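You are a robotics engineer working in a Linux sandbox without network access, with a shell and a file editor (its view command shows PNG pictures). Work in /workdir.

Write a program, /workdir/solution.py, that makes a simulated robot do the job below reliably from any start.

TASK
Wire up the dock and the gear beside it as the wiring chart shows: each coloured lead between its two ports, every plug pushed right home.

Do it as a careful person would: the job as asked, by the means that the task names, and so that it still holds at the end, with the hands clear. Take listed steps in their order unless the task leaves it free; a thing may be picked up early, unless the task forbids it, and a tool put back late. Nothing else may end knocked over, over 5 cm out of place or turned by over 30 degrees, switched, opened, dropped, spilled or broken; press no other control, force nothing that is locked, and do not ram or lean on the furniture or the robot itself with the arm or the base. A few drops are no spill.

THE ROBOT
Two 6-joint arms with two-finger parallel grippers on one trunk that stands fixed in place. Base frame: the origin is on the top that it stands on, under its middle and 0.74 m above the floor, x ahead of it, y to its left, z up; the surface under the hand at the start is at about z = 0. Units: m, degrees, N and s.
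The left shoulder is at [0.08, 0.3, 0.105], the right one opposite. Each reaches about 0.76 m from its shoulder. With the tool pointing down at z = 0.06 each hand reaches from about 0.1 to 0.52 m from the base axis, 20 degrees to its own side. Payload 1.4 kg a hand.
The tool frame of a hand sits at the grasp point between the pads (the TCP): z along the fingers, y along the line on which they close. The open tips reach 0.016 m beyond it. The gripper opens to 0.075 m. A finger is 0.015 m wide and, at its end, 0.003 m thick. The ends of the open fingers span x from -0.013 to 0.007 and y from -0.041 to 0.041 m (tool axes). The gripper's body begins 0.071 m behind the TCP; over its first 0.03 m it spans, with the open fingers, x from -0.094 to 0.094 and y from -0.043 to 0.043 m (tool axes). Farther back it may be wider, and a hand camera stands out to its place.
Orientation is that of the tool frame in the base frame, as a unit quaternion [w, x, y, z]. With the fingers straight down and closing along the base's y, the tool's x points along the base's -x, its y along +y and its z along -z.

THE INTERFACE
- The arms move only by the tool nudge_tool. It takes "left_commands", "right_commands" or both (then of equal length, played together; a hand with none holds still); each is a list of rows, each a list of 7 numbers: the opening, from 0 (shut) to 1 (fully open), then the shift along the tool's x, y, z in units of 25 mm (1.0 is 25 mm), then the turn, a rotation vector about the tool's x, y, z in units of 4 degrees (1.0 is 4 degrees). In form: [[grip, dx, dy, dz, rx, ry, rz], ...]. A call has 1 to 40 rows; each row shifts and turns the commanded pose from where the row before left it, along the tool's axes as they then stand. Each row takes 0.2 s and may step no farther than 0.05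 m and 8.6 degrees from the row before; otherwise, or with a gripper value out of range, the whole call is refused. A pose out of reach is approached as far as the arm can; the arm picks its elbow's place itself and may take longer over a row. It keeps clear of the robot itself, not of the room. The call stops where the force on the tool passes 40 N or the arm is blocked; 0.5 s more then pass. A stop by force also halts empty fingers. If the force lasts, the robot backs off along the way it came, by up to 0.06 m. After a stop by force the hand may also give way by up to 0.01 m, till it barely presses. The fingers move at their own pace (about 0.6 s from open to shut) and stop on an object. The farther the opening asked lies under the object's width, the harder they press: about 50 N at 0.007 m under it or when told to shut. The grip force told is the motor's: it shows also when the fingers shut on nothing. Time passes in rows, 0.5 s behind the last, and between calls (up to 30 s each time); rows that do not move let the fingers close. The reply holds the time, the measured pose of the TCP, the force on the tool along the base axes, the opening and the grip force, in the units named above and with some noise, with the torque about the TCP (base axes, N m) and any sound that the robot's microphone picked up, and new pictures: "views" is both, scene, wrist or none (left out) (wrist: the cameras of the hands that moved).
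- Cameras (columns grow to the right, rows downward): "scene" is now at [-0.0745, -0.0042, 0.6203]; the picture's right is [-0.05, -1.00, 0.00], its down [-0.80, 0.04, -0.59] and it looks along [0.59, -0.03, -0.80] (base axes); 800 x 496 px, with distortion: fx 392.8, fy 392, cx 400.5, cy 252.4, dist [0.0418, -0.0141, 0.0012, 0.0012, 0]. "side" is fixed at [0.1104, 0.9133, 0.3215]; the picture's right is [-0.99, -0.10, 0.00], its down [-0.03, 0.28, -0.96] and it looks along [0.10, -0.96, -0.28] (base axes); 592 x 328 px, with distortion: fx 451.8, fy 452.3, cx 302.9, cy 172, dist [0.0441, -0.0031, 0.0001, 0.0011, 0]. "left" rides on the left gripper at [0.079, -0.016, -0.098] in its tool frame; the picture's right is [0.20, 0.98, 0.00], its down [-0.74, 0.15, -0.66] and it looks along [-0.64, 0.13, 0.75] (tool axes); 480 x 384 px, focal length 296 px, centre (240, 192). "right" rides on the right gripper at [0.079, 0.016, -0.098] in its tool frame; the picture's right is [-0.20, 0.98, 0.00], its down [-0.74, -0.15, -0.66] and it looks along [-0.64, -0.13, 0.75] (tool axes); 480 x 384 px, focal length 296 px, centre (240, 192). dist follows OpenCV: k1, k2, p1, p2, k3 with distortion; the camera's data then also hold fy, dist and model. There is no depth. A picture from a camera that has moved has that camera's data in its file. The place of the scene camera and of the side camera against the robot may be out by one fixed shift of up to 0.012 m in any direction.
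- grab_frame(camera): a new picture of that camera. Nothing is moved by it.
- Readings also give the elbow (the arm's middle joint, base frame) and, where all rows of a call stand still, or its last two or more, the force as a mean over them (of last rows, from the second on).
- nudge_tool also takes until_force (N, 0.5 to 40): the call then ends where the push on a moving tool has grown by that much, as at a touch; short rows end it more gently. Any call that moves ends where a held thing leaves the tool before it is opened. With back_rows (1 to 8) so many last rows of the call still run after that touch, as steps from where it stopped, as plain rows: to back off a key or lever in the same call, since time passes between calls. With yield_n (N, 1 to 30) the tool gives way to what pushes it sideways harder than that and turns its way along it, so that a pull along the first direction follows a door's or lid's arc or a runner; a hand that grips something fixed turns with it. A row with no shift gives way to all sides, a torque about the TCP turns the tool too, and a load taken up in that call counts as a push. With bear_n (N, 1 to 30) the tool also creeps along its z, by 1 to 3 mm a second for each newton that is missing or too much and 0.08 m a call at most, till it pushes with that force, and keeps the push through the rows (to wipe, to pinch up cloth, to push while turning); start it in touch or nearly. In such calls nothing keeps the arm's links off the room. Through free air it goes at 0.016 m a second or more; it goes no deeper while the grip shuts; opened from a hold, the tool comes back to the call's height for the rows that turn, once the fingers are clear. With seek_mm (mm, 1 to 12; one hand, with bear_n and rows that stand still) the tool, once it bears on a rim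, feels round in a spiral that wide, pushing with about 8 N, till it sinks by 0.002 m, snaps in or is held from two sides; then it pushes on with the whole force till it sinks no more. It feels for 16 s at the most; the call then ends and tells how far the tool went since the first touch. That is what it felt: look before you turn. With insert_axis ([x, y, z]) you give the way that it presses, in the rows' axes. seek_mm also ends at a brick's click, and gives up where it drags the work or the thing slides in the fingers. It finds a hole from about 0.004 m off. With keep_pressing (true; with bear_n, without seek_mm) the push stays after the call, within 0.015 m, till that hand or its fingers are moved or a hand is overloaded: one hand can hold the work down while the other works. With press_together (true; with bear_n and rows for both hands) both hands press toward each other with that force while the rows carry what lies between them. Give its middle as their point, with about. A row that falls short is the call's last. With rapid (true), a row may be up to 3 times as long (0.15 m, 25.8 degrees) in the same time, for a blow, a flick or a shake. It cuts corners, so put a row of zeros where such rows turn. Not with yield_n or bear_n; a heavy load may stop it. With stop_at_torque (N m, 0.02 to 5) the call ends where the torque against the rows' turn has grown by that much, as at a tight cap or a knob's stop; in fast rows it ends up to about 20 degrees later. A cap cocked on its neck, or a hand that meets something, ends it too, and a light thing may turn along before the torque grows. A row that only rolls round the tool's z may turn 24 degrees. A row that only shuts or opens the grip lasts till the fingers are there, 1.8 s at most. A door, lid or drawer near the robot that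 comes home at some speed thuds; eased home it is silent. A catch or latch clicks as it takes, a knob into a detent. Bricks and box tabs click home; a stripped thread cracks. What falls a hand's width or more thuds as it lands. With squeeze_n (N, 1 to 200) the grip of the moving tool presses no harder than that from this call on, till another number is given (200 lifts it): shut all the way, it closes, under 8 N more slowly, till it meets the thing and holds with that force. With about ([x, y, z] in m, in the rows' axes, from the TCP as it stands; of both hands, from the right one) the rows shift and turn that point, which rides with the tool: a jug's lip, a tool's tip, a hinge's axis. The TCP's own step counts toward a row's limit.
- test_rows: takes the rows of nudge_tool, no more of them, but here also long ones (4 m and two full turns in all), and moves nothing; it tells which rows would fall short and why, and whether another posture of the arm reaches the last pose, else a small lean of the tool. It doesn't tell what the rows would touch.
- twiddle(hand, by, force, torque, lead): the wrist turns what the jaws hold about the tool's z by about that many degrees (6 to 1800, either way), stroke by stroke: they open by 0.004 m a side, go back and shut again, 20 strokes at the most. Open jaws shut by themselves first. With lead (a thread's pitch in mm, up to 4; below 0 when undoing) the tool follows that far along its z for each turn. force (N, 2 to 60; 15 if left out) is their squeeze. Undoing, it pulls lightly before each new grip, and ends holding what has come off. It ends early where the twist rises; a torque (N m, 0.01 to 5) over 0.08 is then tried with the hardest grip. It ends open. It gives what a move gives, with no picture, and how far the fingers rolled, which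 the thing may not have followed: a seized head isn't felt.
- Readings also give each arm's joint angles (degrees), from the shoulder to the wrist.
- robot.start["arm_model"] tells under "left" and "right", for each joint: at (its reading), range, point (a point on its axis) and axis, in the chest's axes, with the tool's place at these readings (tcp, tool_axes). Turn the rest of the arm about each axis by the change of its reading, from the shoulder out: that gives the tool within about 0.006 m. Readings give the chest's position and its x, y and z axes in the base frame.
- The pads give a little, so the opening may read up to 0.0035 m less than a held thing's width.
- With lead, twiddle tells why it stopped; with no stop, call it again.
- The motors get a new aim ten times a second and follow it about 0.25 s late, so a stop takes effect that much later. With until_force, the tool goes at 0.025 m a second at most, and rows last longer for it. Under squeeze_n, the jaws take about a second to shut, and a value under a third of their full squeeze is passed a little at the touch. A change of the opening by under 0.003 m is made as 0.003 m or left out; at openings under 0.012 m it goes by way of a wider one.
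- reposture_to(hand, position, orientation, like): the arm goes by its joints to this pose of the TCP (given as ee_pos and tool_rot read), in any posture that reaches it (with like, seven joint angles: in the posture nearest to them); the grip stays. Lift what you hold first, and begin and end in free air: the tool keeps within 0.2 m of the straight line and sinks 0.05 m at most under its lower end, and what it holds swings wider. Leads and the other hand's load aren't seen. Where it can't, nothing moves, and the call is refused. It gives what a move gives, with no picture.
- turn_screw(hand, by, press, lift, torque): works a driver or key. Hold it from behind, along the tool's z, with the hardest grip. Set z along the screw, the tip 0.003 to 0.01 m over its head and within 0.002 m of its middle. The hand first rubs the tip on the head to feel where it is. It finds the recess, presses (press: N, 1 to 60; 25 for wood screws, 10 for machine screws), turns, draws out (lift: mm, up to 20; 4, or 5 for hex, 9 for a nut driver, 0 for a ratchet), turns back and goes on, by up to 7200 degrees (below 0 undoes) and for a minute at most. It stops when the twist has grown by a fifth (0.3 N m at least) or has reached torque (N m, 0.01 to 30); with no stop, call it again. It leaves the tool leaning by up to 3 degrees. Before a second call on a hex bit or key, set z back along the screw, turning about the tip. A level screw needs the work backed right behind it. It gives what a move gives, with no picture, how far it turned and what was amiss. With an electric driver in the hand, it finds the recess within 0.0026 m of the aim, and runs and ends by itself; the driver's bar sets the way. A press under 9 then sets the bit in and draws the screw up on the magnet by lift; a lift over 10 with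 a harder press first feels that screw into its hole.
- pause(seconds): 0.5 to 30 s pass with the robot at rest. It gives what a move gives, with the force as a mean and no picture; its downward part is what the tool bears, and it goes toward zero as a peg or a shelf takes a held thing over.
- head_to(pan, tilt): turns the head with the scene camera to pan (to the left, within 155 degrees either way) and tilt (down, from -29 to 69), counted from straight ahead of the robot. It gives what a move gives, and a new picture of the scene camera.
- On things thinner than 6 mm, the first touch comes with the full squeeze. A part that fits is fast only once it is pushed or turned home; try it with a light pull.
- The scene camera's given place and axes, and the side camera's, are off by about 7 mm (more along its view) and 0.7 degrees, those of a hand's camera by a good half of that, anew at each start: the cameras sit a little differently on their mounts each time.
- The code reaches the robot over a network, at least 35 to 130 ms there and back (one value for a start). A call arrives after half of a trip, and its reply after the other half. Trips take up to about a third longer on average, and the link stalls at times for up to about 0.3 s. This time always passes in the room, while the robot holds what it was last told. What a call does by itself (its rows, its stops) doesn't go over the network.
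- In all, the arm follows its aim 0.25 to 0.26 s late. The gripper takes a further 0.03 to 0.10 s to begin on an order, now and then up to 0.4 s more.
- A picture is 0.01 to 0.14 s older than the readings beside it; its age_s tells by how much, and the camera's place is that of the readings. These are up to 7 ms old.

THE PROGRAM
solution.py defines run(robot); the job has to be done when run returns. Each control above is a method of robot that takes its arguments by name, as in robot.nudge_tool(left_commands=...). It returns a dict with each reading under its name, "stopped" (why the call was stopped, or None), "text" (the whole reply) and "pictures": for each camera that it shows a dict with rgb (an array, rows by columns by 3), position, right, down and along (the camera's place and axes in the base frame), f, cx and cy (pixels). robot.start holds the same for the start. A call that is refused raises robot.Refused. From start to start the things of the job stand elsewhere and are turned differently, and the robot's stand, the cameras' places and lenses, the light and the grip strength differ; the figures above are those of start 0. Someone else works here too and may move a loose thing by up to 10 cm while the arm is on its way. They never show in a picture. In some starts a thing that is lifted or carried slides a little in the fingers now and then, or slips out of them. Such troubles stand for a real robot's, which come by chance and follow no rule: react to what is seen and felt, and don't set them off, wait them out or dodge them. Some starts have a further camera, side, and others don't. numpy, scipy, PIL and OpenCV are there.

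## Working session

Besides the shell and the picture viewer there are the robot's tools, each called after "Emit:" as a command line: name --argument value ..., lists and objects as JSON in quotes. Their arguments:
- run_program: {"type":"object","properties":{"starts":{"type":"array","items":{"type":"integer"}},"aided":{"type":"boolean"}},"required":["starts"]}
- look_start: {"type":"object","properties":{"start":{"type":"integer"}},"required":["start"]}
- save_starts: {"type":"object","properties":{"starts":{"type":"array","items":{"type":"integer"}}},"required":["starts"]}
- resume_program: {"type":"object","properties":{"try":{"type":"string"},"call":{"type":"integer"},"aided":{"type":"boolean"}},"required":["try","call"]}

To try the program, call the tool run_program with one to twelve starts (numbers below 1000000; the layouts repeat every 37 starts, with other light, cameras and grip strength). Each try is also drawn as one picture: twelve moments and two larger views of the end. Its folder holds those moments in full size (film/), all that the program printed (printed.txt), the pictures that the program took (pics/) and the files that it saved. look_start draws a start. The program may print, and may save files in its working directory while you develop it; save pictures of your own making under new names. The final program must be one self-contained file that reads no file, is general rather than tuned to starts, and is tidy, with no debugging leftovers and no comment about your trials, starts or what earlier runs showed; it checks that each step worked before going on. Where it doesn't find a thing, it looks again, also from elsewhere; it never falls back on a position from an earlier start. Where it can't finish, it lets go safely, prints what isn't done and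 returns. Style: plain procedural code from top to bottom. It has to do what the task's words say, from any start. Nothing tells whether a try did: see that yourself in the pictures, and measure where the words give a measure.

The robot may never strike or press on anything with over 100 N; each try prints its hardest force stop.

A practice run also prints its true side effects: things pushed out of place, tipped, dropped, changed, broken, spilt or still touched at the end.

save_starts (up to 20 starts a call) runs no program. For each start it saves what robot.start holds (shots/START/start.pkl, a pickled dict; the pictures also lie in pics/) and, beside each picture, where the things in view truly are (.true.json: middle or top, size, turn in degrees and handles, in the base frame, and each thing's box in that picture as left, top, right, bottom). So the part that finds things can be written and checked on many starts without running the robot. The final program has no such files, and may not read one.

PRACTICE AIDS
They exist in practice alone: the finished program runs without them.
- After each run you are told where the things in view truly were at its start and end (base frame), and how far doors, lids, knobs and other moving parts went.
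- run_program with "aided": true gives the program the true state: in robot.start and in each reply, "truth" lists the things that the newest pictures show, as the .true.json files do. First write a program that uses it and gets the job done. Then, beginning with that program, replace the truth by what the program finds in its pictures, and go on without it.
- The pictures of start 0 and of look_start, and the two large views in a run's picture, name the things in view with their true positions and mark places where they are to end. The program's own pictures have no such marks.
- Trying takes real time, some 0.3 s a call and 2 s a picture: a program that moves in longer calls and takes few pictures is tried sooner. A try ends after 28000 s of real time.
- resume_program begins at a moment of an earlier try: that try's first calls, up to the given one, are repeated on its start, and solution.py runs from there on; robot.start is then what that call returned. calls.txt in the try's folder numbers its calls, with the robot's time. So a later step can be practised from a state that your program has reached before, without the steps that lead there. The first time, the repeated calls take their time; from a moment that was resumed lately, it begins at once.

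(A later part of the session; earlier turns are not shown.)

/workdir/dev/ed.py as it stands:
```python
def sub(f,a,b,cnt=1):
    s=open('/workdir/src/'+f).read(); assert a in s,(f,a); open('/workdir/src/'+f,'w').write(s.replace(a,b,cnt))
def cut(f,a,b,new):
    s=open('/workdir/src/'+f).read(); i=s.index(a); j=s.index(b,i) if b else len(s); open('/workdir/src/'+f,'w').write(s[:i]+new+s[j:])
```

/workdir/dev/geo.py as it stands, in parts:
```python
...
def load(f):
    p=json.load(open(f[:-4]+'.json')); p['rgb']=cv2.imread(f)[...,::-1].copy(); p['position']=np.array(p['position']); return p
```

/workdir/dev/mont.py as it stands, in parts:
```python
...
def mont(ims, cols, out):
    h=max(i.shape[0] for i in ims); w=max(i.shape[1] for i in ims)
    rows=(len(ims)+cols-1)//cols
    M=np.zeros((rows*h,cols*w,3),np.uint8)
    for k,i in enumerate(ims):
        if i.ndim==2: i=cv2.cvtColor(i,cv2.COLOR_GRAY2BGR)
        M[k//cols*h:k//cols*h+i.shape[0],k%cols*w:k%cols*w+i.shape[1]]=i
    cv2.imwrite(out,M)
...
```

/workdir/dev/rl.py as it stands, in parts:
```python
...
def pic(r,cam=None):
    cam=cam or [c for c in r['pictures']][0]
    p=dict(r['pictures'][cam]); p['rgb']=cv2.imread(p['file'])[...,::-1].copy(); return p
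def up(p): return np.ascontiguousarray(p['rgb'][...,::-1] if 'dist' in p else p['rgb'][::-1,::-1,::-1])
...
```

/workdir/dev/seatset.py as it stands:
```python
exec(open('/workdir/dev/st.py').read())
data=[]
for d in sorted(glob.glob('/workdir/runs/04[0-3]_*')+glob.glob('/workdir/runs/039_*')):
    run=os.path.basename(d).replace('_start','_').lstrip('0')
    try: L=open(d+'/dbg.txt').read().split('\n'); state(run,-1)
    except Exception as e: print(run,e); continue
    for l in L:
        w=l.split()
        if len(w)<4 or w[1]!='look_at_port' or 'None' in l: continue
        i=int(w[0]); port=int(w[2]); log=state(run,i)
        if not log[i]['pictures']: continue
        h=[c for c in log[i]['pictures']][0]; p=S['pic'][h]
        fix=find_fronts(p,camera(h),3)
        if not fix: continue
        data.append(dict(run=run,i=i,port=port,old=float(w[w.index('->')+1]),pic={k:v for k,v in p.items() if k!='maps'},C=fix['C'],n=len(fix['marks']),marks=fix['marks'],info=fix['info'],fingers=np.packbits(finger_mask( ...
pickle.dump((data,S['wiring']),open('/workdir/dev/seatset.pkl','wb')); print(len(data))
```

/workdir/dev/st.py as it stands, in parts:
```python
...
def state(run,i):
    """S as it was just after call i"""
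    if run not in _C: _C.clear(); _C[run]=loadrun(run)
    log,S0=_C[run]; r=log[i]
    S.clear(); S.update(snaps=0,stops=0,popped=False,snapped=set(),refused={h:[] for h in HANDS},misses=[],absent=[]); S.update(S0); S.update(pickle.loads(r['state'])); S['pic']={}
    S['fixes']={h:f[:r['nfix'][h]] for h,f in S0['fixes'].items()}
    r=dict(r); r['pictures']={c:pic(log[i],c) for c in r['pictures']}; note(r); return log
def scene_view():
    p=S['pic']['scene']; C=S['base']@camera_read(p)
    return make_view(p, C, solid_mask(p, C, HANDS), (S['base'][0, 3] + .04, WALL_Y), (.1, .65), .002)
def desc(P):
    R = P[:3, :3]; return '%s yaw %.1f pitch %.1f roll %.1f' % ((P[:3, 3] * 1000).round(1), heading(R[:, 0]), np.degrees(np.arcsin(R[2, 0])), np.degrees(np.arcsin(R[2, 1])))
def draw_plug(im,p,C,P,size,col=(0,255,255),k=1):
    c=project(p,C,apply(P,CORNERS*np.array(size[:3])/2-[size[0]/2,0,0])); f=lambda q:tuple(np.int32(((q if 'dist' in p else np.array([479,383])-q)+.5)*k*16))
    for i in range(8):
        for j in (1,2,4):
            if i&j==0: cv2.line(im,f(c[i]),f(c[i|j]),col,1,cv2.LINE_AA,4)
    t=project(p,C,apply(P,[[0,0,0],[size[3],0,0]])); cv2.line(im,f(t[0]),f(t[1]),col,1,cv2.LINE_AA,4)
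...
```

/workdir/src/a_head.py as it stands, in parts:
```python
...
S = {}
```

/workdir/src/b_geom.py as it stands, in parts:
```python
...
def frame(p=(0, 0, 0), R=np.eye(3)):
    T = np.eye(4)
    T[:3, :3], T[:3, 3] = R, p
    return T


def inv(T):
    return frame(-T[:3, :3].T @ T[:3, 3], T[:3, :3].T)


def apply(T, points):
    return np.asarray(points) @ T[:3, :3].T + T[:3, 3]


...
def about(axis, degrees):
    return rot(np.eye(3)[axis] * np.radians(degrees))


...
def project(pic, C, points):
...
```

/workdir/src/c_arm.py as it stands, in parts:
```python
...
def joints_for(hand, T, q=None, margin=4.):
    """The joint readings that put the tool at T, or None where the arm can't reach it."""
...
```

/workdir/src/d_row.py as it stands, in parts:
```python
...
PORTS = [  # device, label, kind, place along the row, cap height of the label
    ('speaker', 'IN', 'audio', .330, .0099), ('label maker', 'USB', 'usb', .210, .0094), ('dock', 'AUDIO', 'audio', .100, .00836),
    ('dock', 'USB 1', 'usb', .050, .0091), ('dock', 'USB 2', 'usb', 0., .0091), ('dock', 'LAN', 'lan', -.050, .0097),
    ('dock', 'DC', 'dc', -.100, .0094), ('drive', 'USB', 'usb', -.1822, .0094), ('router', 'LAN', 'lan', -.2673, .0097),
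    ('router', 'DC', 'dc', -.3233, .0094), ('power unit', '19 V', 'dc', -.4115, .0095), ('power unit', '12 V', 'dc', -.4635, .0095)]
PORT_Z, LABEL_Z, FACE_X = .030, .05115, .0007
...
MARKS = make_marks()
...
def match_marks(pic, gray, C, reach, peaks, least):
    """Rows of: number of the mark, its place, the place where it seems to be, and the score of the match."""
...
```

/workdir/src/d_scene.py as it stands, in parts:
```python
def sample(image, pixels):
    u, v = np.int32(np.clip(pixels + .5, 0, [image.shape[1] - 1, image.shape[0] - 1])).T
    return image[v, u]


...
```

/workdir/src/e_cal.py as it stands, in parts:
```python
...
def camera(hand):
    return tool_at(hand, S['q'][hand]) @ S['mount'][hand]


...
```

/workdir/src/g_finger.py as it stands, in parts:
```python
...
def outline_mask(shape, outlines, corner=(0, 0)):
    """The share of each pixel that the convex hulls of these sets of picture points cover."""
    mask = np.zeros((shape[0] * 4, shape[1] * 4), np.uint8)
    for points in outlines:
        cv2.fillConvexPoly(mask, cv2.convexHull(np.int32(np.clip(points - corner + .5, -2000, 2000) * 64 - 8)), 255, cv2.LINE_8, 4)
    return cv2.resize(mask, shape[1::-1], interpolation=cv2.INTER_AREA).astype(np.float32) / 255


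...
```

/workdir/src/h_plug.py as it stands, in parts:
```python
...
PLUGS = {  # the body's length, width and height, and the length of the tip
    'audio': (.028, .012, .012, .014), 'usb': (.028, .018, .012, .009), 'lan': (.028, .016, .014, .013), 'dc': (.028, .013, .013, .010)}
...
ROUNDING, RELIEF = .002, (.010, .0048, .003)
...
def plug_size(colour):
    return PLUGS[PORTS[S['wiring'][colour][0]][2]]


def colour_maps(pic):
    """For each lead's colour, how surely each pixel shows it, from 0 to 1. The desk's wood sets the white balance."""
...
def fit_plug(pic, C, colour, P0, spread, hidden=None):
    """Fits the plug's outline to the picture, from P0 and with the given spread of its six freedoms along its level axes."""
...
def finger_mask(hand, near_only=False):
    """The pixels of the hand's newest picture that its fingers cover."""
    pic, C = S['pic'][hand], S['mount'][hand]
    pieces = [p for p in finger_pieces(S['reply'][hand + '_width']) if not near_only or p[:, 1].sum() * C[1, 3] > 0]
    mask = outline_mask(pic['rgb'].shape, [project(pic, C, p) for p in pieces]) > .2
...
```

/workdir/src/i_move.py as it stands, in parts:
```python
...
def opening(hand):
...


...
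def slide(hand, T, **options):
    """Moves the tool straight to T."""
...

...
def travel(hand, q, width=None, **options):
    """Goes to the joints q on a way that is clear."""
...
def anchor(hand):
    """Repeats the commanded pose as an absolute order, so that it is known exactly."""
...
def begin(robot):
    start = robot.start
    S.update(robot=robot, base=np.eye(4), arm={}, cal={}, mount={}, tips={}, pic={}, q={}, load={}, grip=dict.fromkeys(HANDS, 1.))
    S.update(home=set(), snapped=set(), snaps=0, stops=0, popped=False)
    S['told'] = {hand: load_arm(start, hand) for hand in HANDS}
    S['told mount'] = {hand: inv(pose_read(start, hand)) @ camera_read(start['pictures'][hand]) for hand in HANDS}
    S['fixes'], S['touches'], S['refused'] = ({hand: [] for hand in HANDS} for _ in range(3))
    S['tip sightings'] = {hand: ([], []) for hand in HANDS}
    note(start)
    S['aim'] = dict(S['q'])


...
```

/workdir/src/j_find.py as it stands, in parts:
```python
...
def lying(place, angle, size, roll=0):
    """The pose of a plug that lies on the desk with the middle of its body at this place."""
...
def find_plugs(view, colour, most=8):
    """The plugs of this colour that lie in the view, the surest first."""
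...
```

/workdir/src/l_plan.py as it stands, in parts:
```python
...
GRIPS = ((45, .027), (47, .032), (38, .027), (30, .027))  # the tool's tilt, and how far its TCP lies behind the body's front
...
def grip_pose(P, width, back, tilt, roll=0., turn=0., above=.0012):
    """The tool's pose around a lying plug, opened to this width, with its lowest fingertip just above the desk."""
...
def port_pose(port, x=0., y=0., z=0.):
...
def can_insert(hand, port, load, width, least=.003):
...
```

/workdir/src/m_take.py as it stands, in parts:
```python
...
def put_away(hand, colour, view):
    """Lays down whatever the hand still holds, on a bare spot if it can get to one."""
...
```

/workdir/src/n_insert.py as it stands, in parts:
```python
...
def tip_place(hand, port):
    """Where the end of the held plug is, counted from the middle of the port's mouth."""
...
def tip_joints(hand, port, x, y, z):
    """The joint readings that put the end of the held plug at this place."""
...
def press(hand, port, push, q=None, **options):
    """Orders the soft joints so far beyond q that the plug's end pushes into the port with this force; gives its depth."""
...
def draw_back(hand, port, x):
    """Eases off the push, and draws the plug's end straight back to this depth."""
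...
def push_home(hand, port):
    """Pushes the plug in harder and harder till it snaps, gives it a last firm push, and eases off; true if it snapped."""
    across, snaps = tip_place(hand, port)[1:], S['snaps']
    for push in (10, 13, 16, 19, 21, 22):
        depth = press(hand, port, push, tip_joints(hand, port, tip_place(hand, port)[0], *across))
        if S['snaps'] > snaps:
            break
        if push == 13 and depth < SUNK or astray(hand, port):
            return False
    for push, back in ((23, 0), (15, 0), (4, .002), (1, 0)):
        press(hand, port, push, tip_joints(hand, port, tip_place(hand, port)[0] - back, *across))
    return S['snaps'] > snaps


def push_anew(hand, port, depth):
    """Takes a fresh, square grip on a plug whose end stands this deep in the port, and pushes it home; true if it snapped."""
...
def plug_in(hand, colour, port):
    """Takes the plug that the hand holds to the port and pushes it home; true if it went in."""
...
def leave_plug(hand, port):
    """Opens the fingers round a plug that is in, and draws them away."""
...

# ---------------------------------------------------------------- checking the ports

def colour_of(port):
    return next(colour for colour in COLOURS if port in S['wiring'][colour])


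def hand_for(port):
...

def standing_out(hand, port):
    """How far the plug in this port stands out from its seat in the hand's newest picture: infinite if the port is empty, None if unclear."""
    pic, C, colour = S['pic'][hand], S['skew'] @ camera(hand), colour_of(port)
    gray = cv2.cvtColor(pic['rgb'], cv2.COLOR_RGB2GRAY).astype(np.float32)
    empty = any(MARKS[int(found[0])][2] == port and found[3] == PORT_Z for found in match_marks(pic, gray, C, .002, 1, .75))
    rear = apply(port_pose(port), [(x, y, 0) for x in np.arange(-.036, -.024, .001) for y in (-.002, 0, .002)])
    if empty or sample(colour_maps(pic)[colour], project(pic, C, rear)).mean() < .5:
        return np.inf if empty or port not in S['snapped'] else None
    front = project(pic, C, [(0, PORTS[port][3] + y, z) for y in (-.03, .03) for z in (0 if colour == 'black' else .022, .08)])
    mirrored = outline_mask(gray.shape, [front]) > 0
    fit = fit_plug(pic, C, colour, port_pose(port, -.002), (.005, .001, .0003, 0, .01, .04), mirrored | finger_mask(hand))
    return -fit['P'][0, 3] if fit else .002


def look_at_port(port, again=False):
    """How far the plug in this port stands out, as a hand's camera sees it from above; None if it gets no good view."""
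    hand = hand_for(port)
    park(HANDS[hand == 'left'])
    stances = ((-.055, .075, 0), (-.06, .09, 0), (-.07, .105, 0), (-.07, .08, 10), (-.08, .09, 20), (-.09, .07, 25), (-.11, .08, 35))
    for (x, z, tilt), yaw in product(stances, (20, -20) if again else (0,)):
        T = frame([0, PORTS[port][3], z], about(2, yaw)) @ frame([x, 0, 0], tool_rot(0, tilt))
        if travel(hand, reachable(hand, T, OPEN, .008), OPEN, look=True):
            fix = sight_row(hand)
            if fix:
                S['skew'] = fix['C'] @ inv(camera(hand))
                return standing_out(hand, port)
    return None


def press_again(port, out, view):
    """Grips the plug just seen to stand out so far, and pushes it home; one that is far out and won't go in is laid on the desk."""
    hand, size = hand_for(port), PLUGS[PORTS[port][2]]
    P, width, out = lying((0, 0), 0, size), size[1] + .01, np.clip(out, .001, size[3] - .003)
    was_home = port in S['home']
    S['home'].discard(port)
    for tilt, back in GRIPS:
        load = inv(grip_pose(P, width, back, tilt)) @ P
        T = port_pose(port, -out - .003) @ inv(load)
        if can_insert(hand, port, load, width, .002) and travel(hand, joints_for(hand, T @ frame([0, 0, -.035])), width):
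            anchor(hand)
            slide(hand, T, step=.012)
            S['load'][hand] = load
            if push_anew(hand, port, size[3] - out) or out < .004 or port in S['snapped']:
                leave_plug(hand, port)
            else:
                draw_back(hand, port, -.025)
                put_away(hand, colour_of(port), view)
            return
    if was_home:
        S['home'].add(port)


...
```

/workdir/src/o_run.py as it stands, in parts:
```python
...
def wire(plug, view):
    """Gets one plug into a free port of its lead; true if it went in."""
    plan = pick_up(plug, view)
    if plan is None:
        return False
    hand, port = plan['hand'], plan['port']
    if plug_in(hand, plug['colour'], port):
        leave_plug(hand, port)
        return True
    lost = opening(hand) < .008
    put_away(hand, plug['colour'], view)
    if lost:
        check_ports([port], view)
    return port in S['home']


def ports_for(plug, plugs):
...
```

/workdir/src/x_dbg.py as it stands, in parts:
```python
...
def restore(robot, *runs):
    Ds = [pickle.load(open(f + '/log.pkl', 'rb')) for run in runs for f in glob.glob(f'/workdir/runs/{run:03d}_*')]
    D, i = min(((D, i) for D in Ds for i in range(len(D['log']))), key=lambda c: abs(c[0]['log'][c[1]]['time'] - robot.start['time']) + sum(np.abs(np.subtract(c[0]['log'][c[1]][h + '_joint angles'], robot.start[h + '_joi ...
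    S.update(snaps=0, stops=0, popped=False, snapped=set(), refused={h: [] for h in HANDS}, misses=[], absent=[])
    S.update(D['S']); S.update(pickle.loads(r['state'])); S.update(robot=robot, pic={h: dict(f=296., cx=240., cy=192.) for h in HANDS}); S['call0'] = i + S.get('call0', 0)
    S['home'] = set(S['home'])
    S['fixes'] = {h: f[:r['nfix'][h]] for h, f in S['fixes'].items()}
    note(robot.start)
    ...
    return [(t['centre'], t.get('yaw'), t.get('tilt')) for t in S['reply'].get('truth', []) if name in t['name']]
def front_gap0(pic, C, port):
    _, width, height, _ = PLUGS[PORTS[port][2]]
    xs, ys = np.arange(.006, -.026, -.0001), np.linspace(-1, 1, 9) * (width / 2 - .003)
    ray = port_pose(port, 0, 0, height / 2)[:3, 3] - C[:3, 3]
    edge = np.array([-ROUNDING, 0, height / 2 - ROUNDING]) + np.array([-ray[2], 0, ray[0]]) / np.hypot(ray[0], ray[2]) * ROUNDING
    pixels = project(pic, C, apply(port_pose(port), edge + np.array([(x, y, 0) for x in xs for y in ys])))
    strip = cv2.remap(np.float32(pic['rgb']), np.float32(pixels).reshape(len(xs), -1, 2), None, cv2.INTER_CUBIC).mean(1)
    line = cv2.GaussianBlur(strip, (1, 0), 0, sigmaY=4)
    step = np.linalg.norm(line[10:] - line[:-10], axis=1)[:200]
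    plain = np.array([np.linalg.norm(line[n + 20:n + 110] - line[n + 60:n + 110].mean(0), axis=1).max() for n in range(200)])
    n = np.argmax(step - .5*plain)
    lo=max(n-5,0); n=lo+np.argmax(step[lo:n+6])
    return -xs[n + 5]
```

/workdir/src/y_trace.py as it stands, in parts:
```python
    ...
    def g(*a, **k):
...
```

Emit:
resume_program --try "runs/042_start34" --call 544 --aided true

```text
start 34: the program ran to its end; ended at 1109 s after 293 calls; force stops 1, the hardest at 40 N; side effects: none; picture: runs/045_start34/film.png
truly, at the start (base frame, m): green lead middle [0.376, 0.283, 0.003]; green plug middle [0.401, 0.43, 0.006], turned -21.0 degrees; green plug middle [0.449, 0.406, 0.006], turned -18.0 degrees; blue lead middle [0.373, 0.324, 0.005]; blue plug middle [0.289, 0.444, 0.006], turned 21.0 degrees; blue plug middle [0.34, 0.459, 0.006], turned 25.0 degrees; red lead middle [0.437, -0.065, 0.003]; red plug middle [0.385, 0.051, 0.006], turned 39.0 degrees; red plug middle [0.431, 0.078, 0.006], turned 39.0 degrees; yellow lead middle [0.309, -0.175, 0.003]; yellow plug middle [0.3, -0.027, 0.007], turned -6.0 degrees; yellow plug middle [0.35, -0.04, 0.007], turned -6.0 degrees; black lead middle [0.421, -0.5, 0.003]; black plug middle [0.365, -0.364, 0.007], turned 12.0 degrees; black plug middle [0.418, -0.361, 0.007], turned 12.0 degrees; purple lead middle [0.437, -0.349, 0.029]
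truly, at the end (base frame, m): green lead middle [0.345, 0.211, 0.013]; green plug middle [0.458, 0.345, 0.03], turned -90.0 degrees; green plug middle [0.458, 0.115, 0.03], turned -90.0 degrees; blue lead middle [0.358, 0.208, 0.014]; blue plug middle [0.455, 0.225, 0.03], turned -90.0 degrees; blue plug middle [0.456, 0.065, 0.03], turned -90.0 degrees; red lead middle [0.343, -0.089, 0.012]; red plug middle [0.455, 0.015, 0.03], turned -90.0 degrees; red plug middle [0.455, -0.167, 0.03], turned -90.0 degrees; yellow lead middle [0.33, -0.156, 0.012]; yellow plug middle [0.457, -0.035, 0.03], turned -90.0 degrees; yellow plug middle [0.458, -0.252, 0.03], turned -90.0 degrees; black lead middle [0.341, -0.248, 0.01]; black plug middle [0.456, -0.085, 0.03], turned -90.0 degrees; black plug middle [0.455, -0.396, 0.029], turned -91.0 degrees; purple lead middle [0.409, -0.406, 0.013]
```

```bash
cd /workdir; grep -h "RES\|>>" runs/044_*/dbg.txt runs/045_*/dbg.txt | cut -c1-200
```

```text
537 RES 0   0.2/ -0.2  -0.1/  0.2 (0.458, -89.0, 90)  =>   -0.1/ -0.7  -0.1/  0.8 (0.458, -90.0, 91)
561 RES 1  -0.4/ -1.8  -0.4/ -1.5 (0.455, -90.0, 90)  =>   -0.2/ -1.4  -0.3/ -1.6 (0.456, -90.0, 90)
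585 RES 2   0.4/ -0.5  -0.9/ -0.4 (0.458, -90.0, 90)  =>    0.4/ -0.6  -0.6/ -0.7 (0.458, -90.0, 90)
611 RES 3   0.7/ -0.6  -0.6/ -0.9 (0.455, -90.0, 90)  =>   -0.6/ -0.7  -0.8/ -1.0 (0.456, -90.0, 90)
635 RES 4  -0.5/ -0.6  -0.6/ -0.4 (0.456, -90.0, 90)  =>   -0.6/ -0.5   0.7/ -0.5 (0.456, -90.0, 90)
659 RES 5   0.2/  nan   0.3/ -6.6 (0.458, -90.0, 90)  =>    0.4/ -8.9   0.4/ -1.3 (0.457, -90.0, 91)
683 RES 6  -0.1/ -1.2  -0.2/ -2.4 (0.456, -90.0, 90)  =>   -0.1/ -1.5  -0.2/ -2.5 (0.456, -90.0, 91)
707 RES 7   0.0/ -0.3   0.0/ -0.2 (0.456, -90.0, 90)  =>    0.1/ -0.2   0.0/ -0.0 (0.456, -90.0, 90)
731 RES 8  -0.6/ -0.4  -0.6/  0.4 (0.458, -90.0, 90)  =>   -0.7/ -0.3  -0.6/  0.4 (0.458, -90.0, 90)
755 RES 9  -0.2/ -0.5  -0.4/ -0.6 []  =>   -0.2/ -0.8  -0.4/ -0.7 []
779 RES 10   0.3/ -2.3   0.4/ -2.4 (0.456, -90.0, 91)  =>    0.4/ -1.8   0.2/ -1.9 (0.456, -91.0, 91)
803 RES 11   0.0/  0.1   0.0/  0.0 []  =>   -0.2/ -0.2   0.0/ -0.2 []
569 RES 0  -0.2/ -0.9  -0.4/ -0.0 (0.458, -89.0, 90)  =>   -0.1/ -0.7  -0.2/  0.5 (0.458, -90.0, 91)
587    >> stopped in row 2 (left hand): the force on the tool passed its limit at 40 N (the readings are from after the stop); the commanded pose is now the measured one
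593 RES 1  -0.4/ -1.3  -0.3/ -1.2 (0.455, -90.0, 90)  =>   -0.1/ -1.1  -0.2/ -1.3 (0.455, -90.0, 91)
617 RES 2   0.2/ -0.1   0.2/ -0.3 (0.458, -90.0, 91)  =>    0.1/ -0.5  -0.1/ -0.7 (0.458, -90.0, 90)
641 RES 3   0.3/ -1.1   0.2/ -0.9 (0.455, -90.0, 90)  =>    0.3/ -1.0   0.1/ -0.9 (0.456, -90.0, 90)
665 RES 4   0.1/  0.4   0.1/  0.4 (0.455, -90.0, 91)  =>    0.0/  0.3  -0.1/ -0.0 (0.455, -90.0, 91)
691 RES 5  -0.2/  0.9  -0.2/  0.5 (0.457, -90.0, 90)  =>    0.0/  1.1   0.0/  0.7 (0.457, -90.0, 91)
715 RES 6   0.3/ -0.4   0.4/ -0.8 (0.456, -90.0, 91)  =>    0.1/ -0.9   0.1/ -1.9 (0.456, -90.0, 91)
739 RES 7  -0.4/  0.1  -0.4/ -0.1 (0.455, -90.0, 90)  =>   -0.2/  0.2  -0.2/  0.1 (0.455, -90.0, 91)
763 RES 8   0.0/ -0.5   0.0/  0.2 (0.458, -90.0, 90)  =>    0.1/ -0.3   0.1/  0.3 (0.458, -90.0, 90)
787 RES 9  -0.3/ -0.4  -0.4/ -0.2 []  =>   -0.3/ -0.5  -0.4/ -0.4 []
811 RES 10   0.0/ -1.6   0.2/ -2.3 (0.455, -90.0, 90)  =>    1.3/ -0.5   1.2/  0.2 (0.455, -91.0, 94)
835 RES 11   0.5/  3.7   0.5/  4.8 []  =>    0.5/  3.6   0.4/  6.2 []
```

```bash
cd /workdir; sed -i "s#glob.glob('/workdir/runs/04\[0-3\]_\*')#glob.glob('/workdir/runs/04[0-9]_*')#" dev/seatset.py; python3 dev/seatset.py; cat > dev/q3.py <<'EOF'
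exec(open('/workdir/dev/st.py').read())
data,S['wiring']=pickle.load(open('/workdir/dev/seatset.pkl','rb'))
ims=[]
for a in sys.argv[1:]:
    run,i=a.split(':'); d=min([d for d in data if d['run']==run],key=lambda d:abs(d['i']-int(i))); port=d['port']; size=PLUGS[PORTS[port][2]]
    xs,ys=np.arange(.012,-.05,-.0002),np.arange(.016,-.016,-.0002)
    pts=np.dstack([*np.meshgrid(xs,ys,indexing='ij'),np.full((len(xs),len(ys)),size[2]/2)])
    px=np.float32(project(d['pic'],d['C'],apply(port_pose(port),pts)).reshape(len(xs),len(ys),2))
    im=cv2.remap(d['pic']['rgb'],px,None,cv2.INTER_CUBIC)[...,::-1]; im=np.uint8(255*(im/255.)**.75)
    im[60,:12]=im[200,:12]=(0,255,255); ims.append(lab(np.ascontiguousarray(im),f"{run}:{d['i']}"))
mont(ims,8,'/workdir/v/a.png')
EOF
rm -f v/a.png; python3 dev/q3.py 42_12:633 42_12:650 42_17:624 42_6:477 42_12:605 42_20:722 42_12:642 39_21:1264 45_34:786 45_34:788 45_34:810 45_34:811 45_34:835 44_30:562 44_30:586 39_30:687
```

```text
40_9 [Errno 2] No such file or directory: '/workdir/runs/040_start9/log.pkl'
579
```

View /workdir/v/a.png

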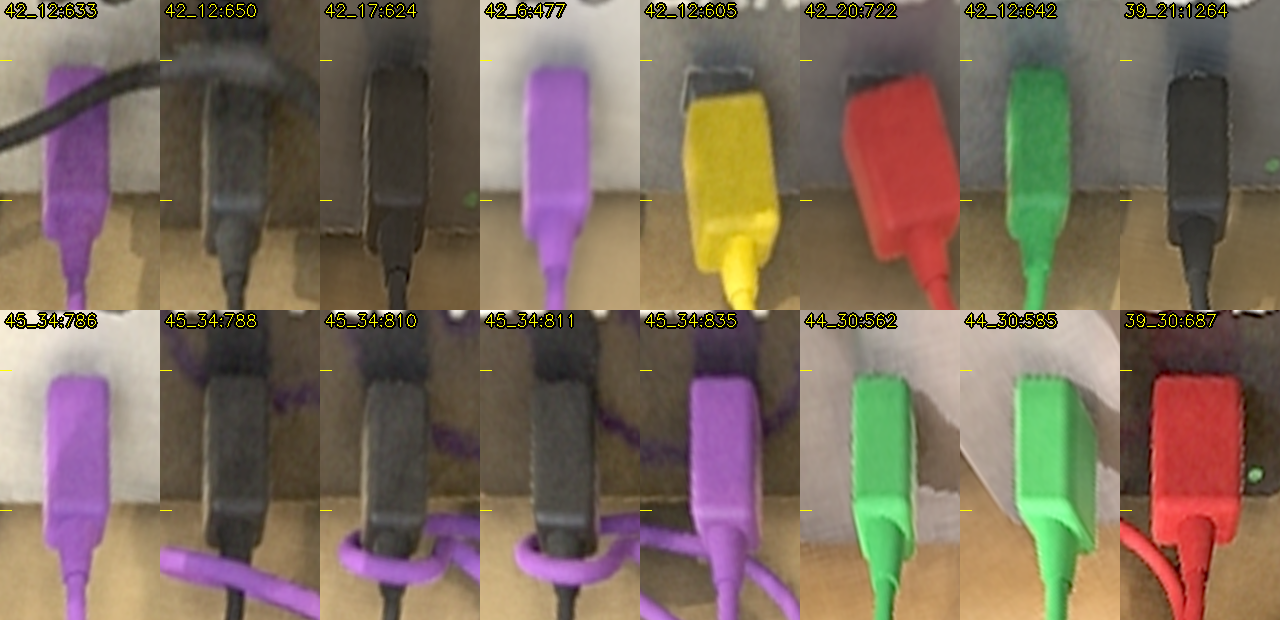

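```bash
cd /workdir; cat > dev/q4.py <<'EOF'
exec(open('/workdir/dev/st.py').read())
data,S['wiring']=pickle.load(open('/workdir/dev/seatset.pkl','rb'))
def edge_line(pic, C, port, x, facing):
    _, width, height, _ = PLUGS[PORTS[port][2]]
    outs, ys = np.arange(-.005, .022, .0001), np.linspace(-1, 1, 9) * (width / 2 - .003)
    edge = np.array([x, 0, height / 2 - ROUNDING]) + about(1, facing)[:, 2] * ROUNDING
    pixels = project(pic, C, apply(port_pose(port), edge + np.array([(-out, y, 0) for out in outs for y in ys])))
    strip = cv2.remap(np.float32(pic['rgb']), np.float32(pixels).reshape(len(outs), -1, 2), None, cv2.INTER_CUBIC).mean(1)
    return outs, cv2.GaussianBlur(strip, (1, 0), 0, sigmaY=4)
def cues(pic,C,port):
    outs,line=edge_line(pic,C,port,-ROUNDING,40)
    step = np.linalg.norm(line[10:] - line[:-10], axis=1)[:150]
    plain = np.array([np.linalg.norm(line[n + 20:n + 110] - line[n + 60:n + 110].mean(0), axis=1).max() for n in range(150)])
    n = np.argmax(step - .5*plain); lo=max(n-5,0); n=lo+np.argmax(step[lo:n+6]); f=outs[n+5]
    outs,l2=edge_line(pic,C,port,-.028+ROUNDING,-30); g=l2.sum(1)
    ridge=np.minimum(g[20:-20]-g[:-40],g[20:-20]-g[40:])+.5*(g[20:-20]-g[40:]); m=np.argmax(ridge[:130]); r=outs[m+20]
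    return f*1e3,r*1e3,step[n],plain[n],ridge[m]
R=[];seen=set()
for d in data:
    if np.isfinite(d['old']) and ((d['run'],d['port']) not in seen or d['run'][:2]!='39'):
        seen.add((d['run'],d['port'])); R.append((d['run'],d['i'],d['port'],*cues(d['pic'],d['C'],d['port']),d['old']*1e3))
for p in range(12):
    v=np.array([r[3:] for r in R if r[2]==p]); print(p,len(v),'f',np.percentile(v[:,0],[5,25,50,75,95]).round(1),'r',np.percentile(v[:,1],[5,25,50,75,95]).round(1))
for r in R:
    if max(r[3],r[4])>.75: print(r[:3],np.round(r[3:],1))
EOF
python3 dev/q4.py | head -70
```

```text
0 28 f [-0.5 -0.5 -0.3 -0.1  0.2] r [-0.2  0.   0.2  0.4  0.8]
1 28 f [-0.4 -0.3 -0.3 -0.1  0.1] r [-0.4 -0.1  0.3  0.6  0.9]
2 28 f [-0.8 -0.2 -0.   0.2  0.7] r [-0.2  0.1  0.4  0.7  1.2]
3 29 f [-0.6  0.   0.3  0.5  0.8] r [-0.4 -0.2  0.3  0.6  1. ]
4 28 f [-0.6 -0.3 -0.1  0.1  0.6] r [0.  0.4 0.5 0.8 1.5]
5 27 f [-0.4 -0.2  0.   0.2  4.4] r [-0.2  0.3  0.5  0.9  4.3]
6 29 f [-0.2 -0.1  0.   0.3  1.2] r [0.  0.4 0.7 1.1 1.8]
7 28 f [-0.5 -0.3 -0.1  0.   0.6] r [-0.6  0.1  0.2  0.3  1.3]
8 28 f [-0.7 -0.1 -0.   0.1  0.3] r [-0.8 -0.2 -0.   0.1  0.9]
9 28 f [-0.5 -0.4 -0.2  0.1  7.6] r [-0.4 -0.1  0.1  0.6  1.1]
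10 28 f [-0.4  0.2  0.3  0.5  2.2] r [-0.3  0.1  0.3  0.6  2.3]
11 27 f [-0.6 -0.3  0.   0.4  0.5] r [-0.3  0.   0.7  1.1  1.4]
('39_21', 760, 6) [ 1.2  1.  18.5  7.8 61.4 -0.8]
('39_26', 569, 9) [ 0.1  1.1 19.8 19.3 41.1 -0.1]
('39_30', 572, 2) [ 0.7  0.8 28.   8.  98.7 -0.3]
('39_30', 575, 3) [ 1.   1.2 39.9 14.3 83.4 -0.1]
('39_30', 576, 4) [  0.6   0.8  57.2  14.5 118.9  -0.2]
('39_30', 580, 8) [-0.6  0.8 53.7 27.8 56.4  0.2]
('39_30', 583, 11) [-0.1  0.8 76.9 16.4 77.4  0.3]
('39_34', 671, 6) [ 0.7  1.1 16.9  8.2 39.4  0.2]
('39_34', 674, 9) [ 0.2  1.  34.9 14.1 56.4  1. ]
('39_34', 675, 10) [ 0.7  0.9 18.6  4.2 63.2 -1.4]
('42_11', 466, 6) [ 1.   1.8 25.6 13.2 73.3  0.6]
('42_12', 599, 1) [ 0.1  0.9 33.7 17.1 45.  -1.4]
('42_12', 602, 2) [ 0.6  1.3 16.1 16.6 71.4  0.7]
('42_12', 605, 5) [ 6.2  5.8 70.7 15.7 39.7  6.2]
('42_12', 606, 5) [  6.1   5.6 101.4  19.2  79.    5.9]
('42_12', 633, 9) [ 9.9  1.  16.3 33.9 35.5  0. ]
('42_12', 634, 10) [ 0.7  1.6 16.2 16.8 76.1 -0.9]
('42_12', 639, 1) [ 0.   0.8 31.3 18.3 51.5 -1.4]
('42_12', 642, 2) [ 0.9  1.3 16.  17.6 54.   0.7]
('42_12', 649, 9) [10.4  0.4 18.6 31.  47.8 -0. ]
('42_12', 650, 10) [ 3.2  1.2 19.5 11.4 73.3 -0.9]
('42_12', 740, 1) [ 0.2  1.  40.7 21.  59.  -1.3]
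('42_12', 743, 2) [ 0.6  0.9 15.1 15.6 76.6  0.6]
('42_12', 750, 9) [ 3.4  0.6 23.9 49.4 57.7 -0. ]
('42_12', 751, 10) [ 2.8  1.2 17.6 10.1 70.  -0.9]
('42_15', 479, 2) [ 0.2  0.8 16.   8.7 50.  -0.3]
('42_15', 480, 3) [ 0.5  1.2 26.7 21.4 85.7 -0.5]
('42_15', 481, 4) [  0.    1.6  45.6  27.9 100.6   0.1]
('42_15', 484, 5) [ 0.1  1.2 61.1 22.9 51.  -2.2]
('42_15', 485, 6) [-0.1  1.  57.7 15.  40.4 -2.1]
('42_15', 486, 7) [ 0.2  1.  63.8 25.1 94.2  0.2]
('42_15', 487, 8) [ 0.3  0.9 37.2 13.9 97.4 -0.2]
('42_15', 488, 9) [ -0.2   1.   82.7  28.7 127.8  -0.4]
('42_15', 489, 10) [ 0.8  0.6 12.3  5.  40.8 -3.7]
('42_17', 624, 6) [ 4.2  0.6  3.1  2.8 46.7 -1. ]
('42_20', 722, 4) [ 4.8  4.4 23.2 20.9 13.9  4.6]
('42_20', 739, 7) [ 0.6  1.  49.5 11.6 62.   0.5]
('42_20', 743, 11) [ 0.1  0.8 59.1 17.  56.4 -0. ]
('42_20', 759, 11) [ 0.   0.9 58.  18.  56.4  0.3]
('42_20', 809, 7) [ 0.6  1.5 58.4 17.  60.4  0.8]
('42_30', 502, 3) [ 0.9  0.7 30.  15.3 81.4 -0.6]
('42_30', 510, 11) [ 0.   0.9 84.5 12.5 67.1  0.2]
('42_34', 531, 2) [ 0.1  0.9 24.9  6.6 60.8 -0.1]
('42_34', 533, 4) [ 0.1  1.  33.2 17.7 84.4  0.5]
('42_34', 537, 6) [ 0.3  1.1 16.3  6.9 54.3 -0.3]
('42_34', 542, 11) [ 0.7  1.6 67.6 12.4 42.7  1.1]
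('42_35', 486, 5) [ 0.3  1.3 83.8 22.  42.3 -1.2]
('42_35', 487, 6) [ 0.   1.3 15.2 11.1 69.6  2.7]
('42_35', 488, 7) [ 0.5  1.6 79.5 16.1 98.   0.3]
('42_35', 491, 8) [-0.2  1.8 51.  29.6 45.5 -3.1]
('42_35', 492, 9) [ 0.1  1.4 50.3 41.2 82.6  0.2]
('42_6', 472, 6) [ 0.2  0.8 17.   7.2 62.9 -1.2]
('42_6', 477, 9) [ 1.3  0.6 14.7 23.8 52.8  0.7]
('42_7', 718, 3) [ 0.5  0.8 17.3 14.7 60.1  0.2]
('42_7', 719, 4) [ 0.3  0.8 21.3 16.  54.5  0.9]
('42_7', 720, 5) [ 0.1  0.9 48.9 24.  60.2  1. ]
('42_7', 726, 11) [ 0.4  1.3 59.2 11.3 37.5  0.4]
('42_7', 810, 4) [ 0.3  1.1 18.7 19.5 50.1  0.7]
```

```bash
cd /workdir; python3 - <<'EOF'
exec(open('/workdir/dev/ed.py').read())
sub('n_insert.py','''        press(hand, port, push, tip_joints(hand, port, tip_place(hand, port)[0] - back, *across))
    return S['snaps'] > snaps
''','''        press(hand, port, push, tip_joints(hand, port, tip_place(hand, port)[0] - back, *across))
    if S['snaps'] > snaps:
        S['snapped'].add(port)
    return S['snaps'] > snaps
''')
sub('n_insert.py','''# ---------------------------------------------------------------- checking the ports
''','''# ---------------------------------------------------------------- checking the ports
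# S['seat'] holds how far each plug seemed to stand out when it was first seen home, since the light shifts its edges a little.

OUTS = np.arange(-.005, .022, .0001)

''')
cut('n_insert.py','def standing_out(hand, port):','def look_at_port(','''def edge_colours(pic, C, port, x, facing):
    """The colours at one of the rounded top edges of a plug, if that stood out of the port by each of OUTS."""
    _, width, height, _ = PLUGS[PORTS[port][2]]
    edge = np.array([x, 0, height / 2 - ROUNDING]) + about(1, facing)[:, 2] * ROUNDING
    points = edge + [(-out, y, 0) for out in OUTS for y in np.linspace(-1, 1, 9) * (width / 2 - .003)]
    pixels = np.float32(project(pic, C, apply(port_pose(port), points))).reshape(len(OUTS), -1, 2)
    return cv2.GaussianBlur(cv2.remap(np.float32(pic['rgb']), pixels, None, cv2.INTER_CUBIC).mean(1), (1, 0), 0, sigmaY=4)


def out_by_front_edge(pic, C, port):
    """How far the plug stands out, from the step in colour at which its plain top begins."""
    line = edge_colours(pic, C, port, -ROUNDING, 40)
    steps = np.linalg.norm(line[10:160] - line[:150], axis=1)
    uneven = [np.linalg.norm(line[n + 20:n + 110] - line[n + 60:n + 110].mean(0), axis=1).max() for n in range(len(steps))]
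    first = max(np.argmax(steps - .5 * np.array(uneven)) - 5, 0)
    return OUTS[first + np.argmax(steps[first:first + 11]) + 5]


def out_by_rear_edge(pic, C, port):
    """How far the plug stands out, from the gleam on its rear edge."""
    line = edge_colours(pic, C, port, ROUNDING - PLUGS[PORTS[port][2]][0], -45).sum(1)
    rise, fall = line[20:170] - line[:150], line[20:170] - line[40:190]
    return OUTS[np.argmax(np.minimum(rise, fall) + .5 * fall) + 20]


def standing_out(hand, port):
    """How far the plug in this port stands out from its seat in the hand's newest picture: infinite if the port is empty, None if unclear."""
    pic, C, colour = S['pic'][hand], S['skew'] @ camera(hand), colour_of(port)
    gray = cv2.cvtColor(pic['rgb'], cv2.COLOR_RGB2GRAY).astype(np.float32)
    empty = any(MARKS[int(found[0])][2] == port and found[3] == PORT_Z for found in match_marks(pic, gray, C, .002, 1, .75))
    rear = apply(port_pose(port), [(x, y, 0) for x in np.arange(-.036, -.024, .001) for y in (-.002, 0, .002)])
    if empty or sample(colour_maps(pic)[colour], project(pic, C, rear)).mean() < .5:
        return np.inf if empty or port not in S['snapped'] else None
    front = project(pic, C, [(0, PORTS[port][3] + y, z) for y in (-.03, .03) for z in (0 if colour == 'black' else .022, .08)])
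    mirrored = outline_mask(gray.shape, [front]) > 0
    fit = fit_plug(pic, C, colour, port_pose(port, -.002), (.005, .001, .0003, 0, .01, .04), mirrored | finger_mask(hand))
    return np.median([out_by_front_edge(pic, C, port), out_by_rear_edge(pic, C, port), .0005 - fit['P'][0, 3] if fit else .002])


''')
cut('n_insert.py','def press_again(port, out, view):',None,'''def press_again(port, out, view, redo):
    """Grips the plug just seen to stand out so far and pushes it home; with redo, it is laid on the desk unless it snaps."""
    hand, size = hand_for(port), PLUGS[PORTS[port][2]]
    P, width, out = lying((0, 0), 0, size), size[1] + .01, np.clip(out, .001, size[3] - .003)
    was_home = port in S['home']
    S['home'].discard(port)
    for tilt, back in GRIPS:
        load = inv(grip_pose(P, width, back, tilt)) @ P
        T = port_pose(port, -out - .003) @ inv(load)
        if can_insert(hand, port, load, width, .002) and travel(hand, joints_for(hand, T @ frame([0, 0, -.035])), width):
            anchor(hand)
            slide(hand, T, step=.012)
            S['load'][hand] = load
            if push_anew(hand, port, size[3] - out) or not redo:
                leave_plug(hand, port)
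            else:
                draw_back(hand, port, -.025)
                put_away(hand, colour_of(port), view)
            return
    if was_home:
        S['home'].add(port)


def check_port(port, view):
    """Takes note if the plug has come out, and presses it while it stands out; true if it was handled."""
    for presses in range(4):
        out, most = look_at_port(port), S['seat'].get(port, .0006) + .0006
        if out is None or most < out < np.inf or out == np.inf and port in S['home']:
            outs = [seen for seen in (out, look_at_port(port, True)) if seen is not None]
            out = None if not outs else np.mean(outs) if max(outs) < min(outs) + .002 else min(outs)
        if out == np.inf:
            S['home'].discard(port)
            S['seat'].pop(port, None)
        elif out is not None and port in S['home'] and (out <= most or presses and out < .002):
            S['seat'].setdefault(port, max(out, -.0002))
        elif out is not None and presses < 3:
            S['seat'].pop(port, None)
            press_again(port, out, view, presses == 2 and port not in S['redone'])
            S['redone'] |= {port} - S['home']
            continue
        return presses > 0


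def check_ports(ports, view):
    """Checks these ports, and again if a plug had to be handled, since that may disturb others."""
    for _ in range(3):
        S['popped'] = False
        if not sum(check_port(port, view) for port in ports) and not S['popped']:
            break
''')
sub('i_move.py',"S.update(home=set(), snapped=set(), snaps=0,","S.update(home=set(), snapped=set(), redone=set(), seat={}, snaps=0,")
sub('o_run.py','''    if plug_in(hand, plug['colour'], port):
        leave_plug(hand, port)
        return True
    lost = opening(hand) < .008
    put_away(hand, plug['colour'], view)
    if lost:
        check_ports([port], view)
    return port in S['home']
''','''    if plug_in(hand, plug['colour'], port):
        leave_plug(hand, port)
    else:
        lost = opening(hand) < .008
        put_away(hand, plug['colour'], view)
        if not lost:
            return False
    check_port(port, view)
    return port in S['home']
''')
sub('x_dbg.py',"S.update(snaps=0, stops=0, popped=False, snapped=set(),","S.update(snaps=0, stops=0, popped=False, snapped=set(), redone=set(), seat={},")
cut('x_dbg.py','def front_gap0',None,'')
EOF
cat > dev/q5.py <<'EOF'
exec(open('/workdir/dev/st.py').read())
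data,S['wiring']=pickle.load(open('/workdir/dev/seatset.pkl','rb'))
R=[];seen=set()
for d in data:
    if np.isfinite(d['old']) and ((d['run'],d['port']) not in seen or d['run'][:2]!='39'):
        seen.add((d['run'],d['port'])); a=[out_by_front_edge(d['pic'],d['C'],d['port'])*1e3,out_by_rear_edge(d['pic'],d['C'],d['port'])*1e3,d['old']*1e3+.5]; R.append((d['run'],d['i'],d['port'],np.median(a),*a))
v=np.array([r[3:] for r in R]); print(np.percentile(v,[1,5,25,50,75,95],axis=0).round(2).T)
for r in R:
    if r[3]>.75: print(r[:3],np.round(r[3:],1))
D={}
for r in R:
    if r[0][:2]=='42': D.setdefault((r[0],r[2]),[]).append(r[3])
print(sorted(round(float(max(v)-min(v)),1) for v in D.values() if len(v)>1))
EOF
python3 dev/q5.py; tail -5 src/y_trace.py | cut -c1-400
```

```text
[[-1.1  -0.8  -0.4  -0.2   0.1   0.7 ]
 [-0.76 -0.6  -0.3   0.    0.2   0.93]
 [-1.4  -1.   -0.7  -0.35  0.    0.6 ]
 [-3.16 -1.9  -0.6   0.    0.5   1.4 ]]
('42_11', 466, 6) [1.1 1.  1.2 1.1]
('42_12', 605, 5) [6.2 6.2 5.1 6.7]
('42_12', 606, 5) [6.1 6.1 4.9 6.4]
('42_12', 642, 2) [0.9 0.9 0.6 1.2]
('42_20', 722, 4) [ 5.1  4.8 10.7  5.1]
('42_20', 809, 7) [0.8 0.6 0.8 1.3]
('42_34', 542, 11) [0.9 0.7 0.9 1.6]
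('42_35', 488, 7) [0.8 0.5 0.8 0.8]
('42_6', 477, 9) [ 1.2  1.3 -0.1  1.2]
('43_11', 475, 6) [1.1 1.2 1.1 0.2]
('43_11', 488, 6) [1.  1.  1.  2.3]
('45_34', 810, 10) [1.2 1.2 1.9 0. ]
('45_34', 811, 10) [1.2 1.2 1.9 0.7]
[0.0, 0.0, 0.0, 0.0, 0.0, 0.0, 0.0, 0.1, 0.1, 0.1, 0.1, 0.1, 0.1, 0.1, 0.1, 0.1, 0.1, 0.2, 0.2, 0.2, 0.2, 0.2, 0.2, 0.2, 0.2, 0.2, 0.2, 0.2, 0.2, 0.3, 0.3, 0.5, 0.5, 5.3, 6.6]
def push_home(h, port):
    TRACK[:] = [port]; r = _ph(h, port); say('  push', r, *TRACK[1:]); TRACK.clear(); return r
_cbs = correct_by_sight
def correct_by_sight(h):
    a = S['skew'] @ tool(h) @ S['load'][h]; r = _cbs(h); say('  sight', r, (gap(a, S['skew'] @ tool(h) @ S['load'][h])[:3] * 1000).round(1)); return r
```

```bash
cd /workdir; python3 - <<'EOF'
exec(open('/workdir/dev/ed.py').read())
sub('n_insert.py',"S['seat'].get(port, .0006) + .0006","S['seat'].get(port, .0003) + .0006")
sub('n_insert.py',"max(out, -.0002))","max(out, -.0006))")
EOF
grep -o "_trace('[a-z_]*'" src/y_trace.py | tr '\n' ' '; cat > dev/q6.py <<'EOF'
exec(open('/workdir/dev/st.py').read())
ims=[]
for a in sys.argv[1:]:
    run,i,col=a.split(':'); i=int(i); log=state(run,i)
    while 'scene' not in log[i]['pictures']: i-=1
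    state(run,i); v=scene_view(); m=colour_maps(v['pic'])[col]
    F=find_plugs(v,col); print(a,i,[(desc(p['P'])[:32],round(float(p['sure']),2)) for p in F])
    im=up(v['pic']).copy(); mm=np.uint8(np.dstack([m*255,m*255,np.maximum(m*255,v['hidden']*90)]))
    for p in F: draw_plug(im,v['pic'],v['C'],p['P'],plug_size(col))
    ims+=[lab(im[100:,40:760].copy(),a),mm[100:,40:760].copy()]
mont(ims,2,'/workdir/v/a.png')
EOF
rm -f v/a.png; python3 dev/q6.py 42_6:387:blue 42_20:660:blue
```

```text
_trace('rolled_pose' _trace('get_ready' _trace('choose_plug' _trace('pass_on' _trace('carry' _trace('take_in_two_grips' _trace('put_away' _trace('drag_cord' _trace('plug_in' _trace('push_anew' _trace('look_at_port' _trace('press_again' _trace('search_desk' _trace('follow_lead' _trace('look_closely' _trace('take' _trace('rear_rise' 42_6:387:blue 387 [('[-163.3  406.8    6. ] yaw 77.9 ', 0.4), ('[-114.5  393.5    6. ] yaw 76.3 ', 0.35)]
42_20:660:blue 660 [('[-114.6  300.6    6. ] yaw 59.2 ', 0.42)]
```

View /workdir/v/a.png

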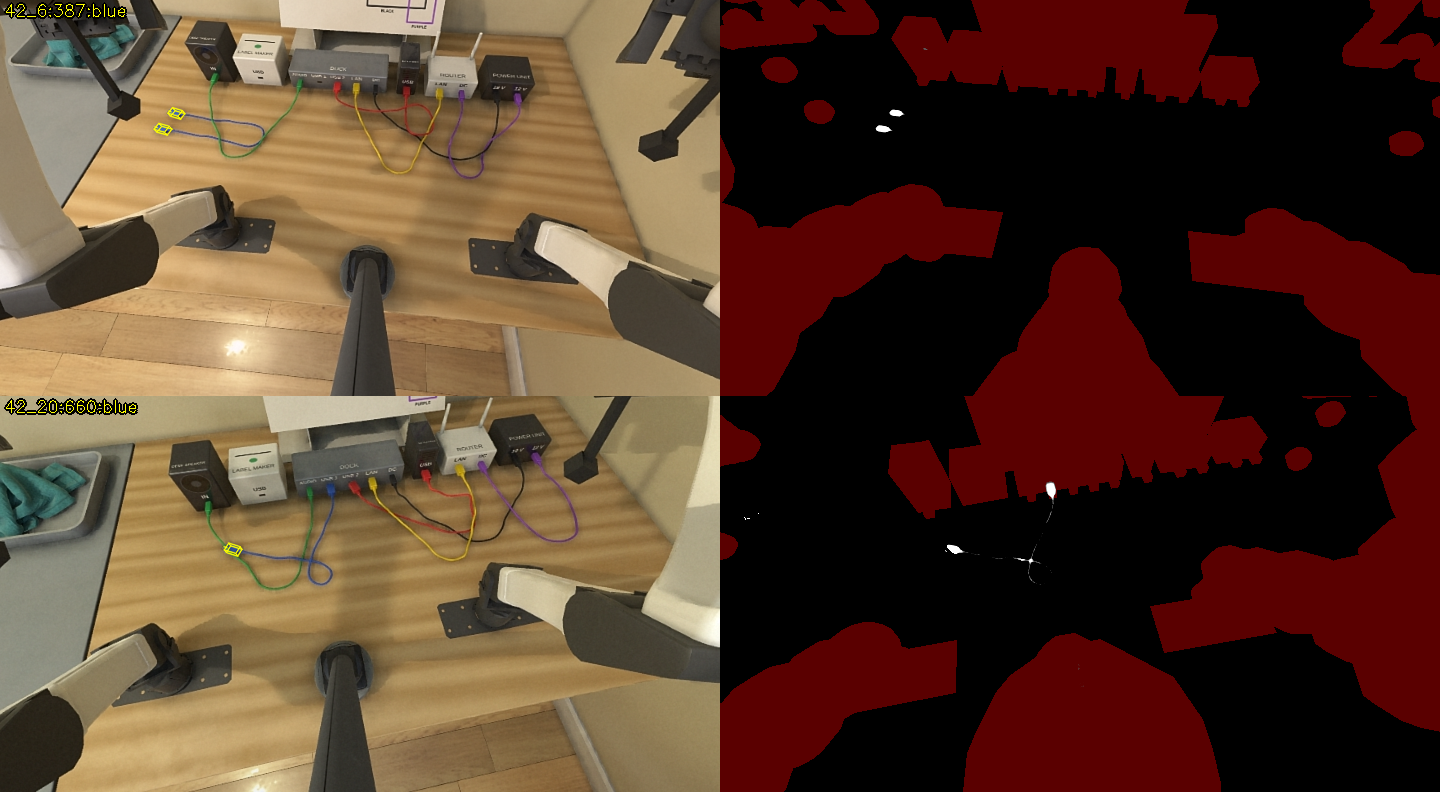

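```bash
cd /workdir; cat dev/det2.py | head -40; ls shots | wc -l
```

```text
import sys; sys.path.insert(0,'dev')
from lay import *
cols=sys.argv[1].split(',')
tot={c:[0,0,0,[],[]] for c in cols}
for s in range(37):
    setup(s); p=S['pic']['scene']; C=S['base']@camera_read(p)
    v=make_view(p,C,solid_mask(p,C,HANDS),(S['base'][0,3]+.04,WALL_Y),(.1,.65),.002)
    T=truth(s)
    for c in cols:
        tr=[P for k,P in T if k==c and not sample(v['hidden'],project(p,C,middle(P)))[0]]
        F=find_plugs(v,c); tot[c][0]+=len(tr)
        used=set()
        for P in tr:
            m=[i for i,f in enumerate(F) if np.linalg.norm(middle(f['P'])[:2]-middle(P)[:2])<.024 and f['P'][:3,0]@P[:3,0]>.8]
            if m: tot[c][1]+=1; used|=set(m); tot[c][3].append(F[m[0]]['sure'])
            else: print(s,c,'missed',middle(P).round(2))
        for i,f in enumerate(F):
            if i not in used and not any(np.linalg.norm(middle(f['P'])[:2]-middle(P)[:2])<.024 for k,P in T if k==c): tot[c][4].append((s,round(float(f['sure']),2),*middle(f['P'])[:2].round(2).tolist()))
for c,t in tot.items(): print(c,t[:2],np.percentile(t[3],[0,5,25,50]).round(2),'false',t[4])
37
```

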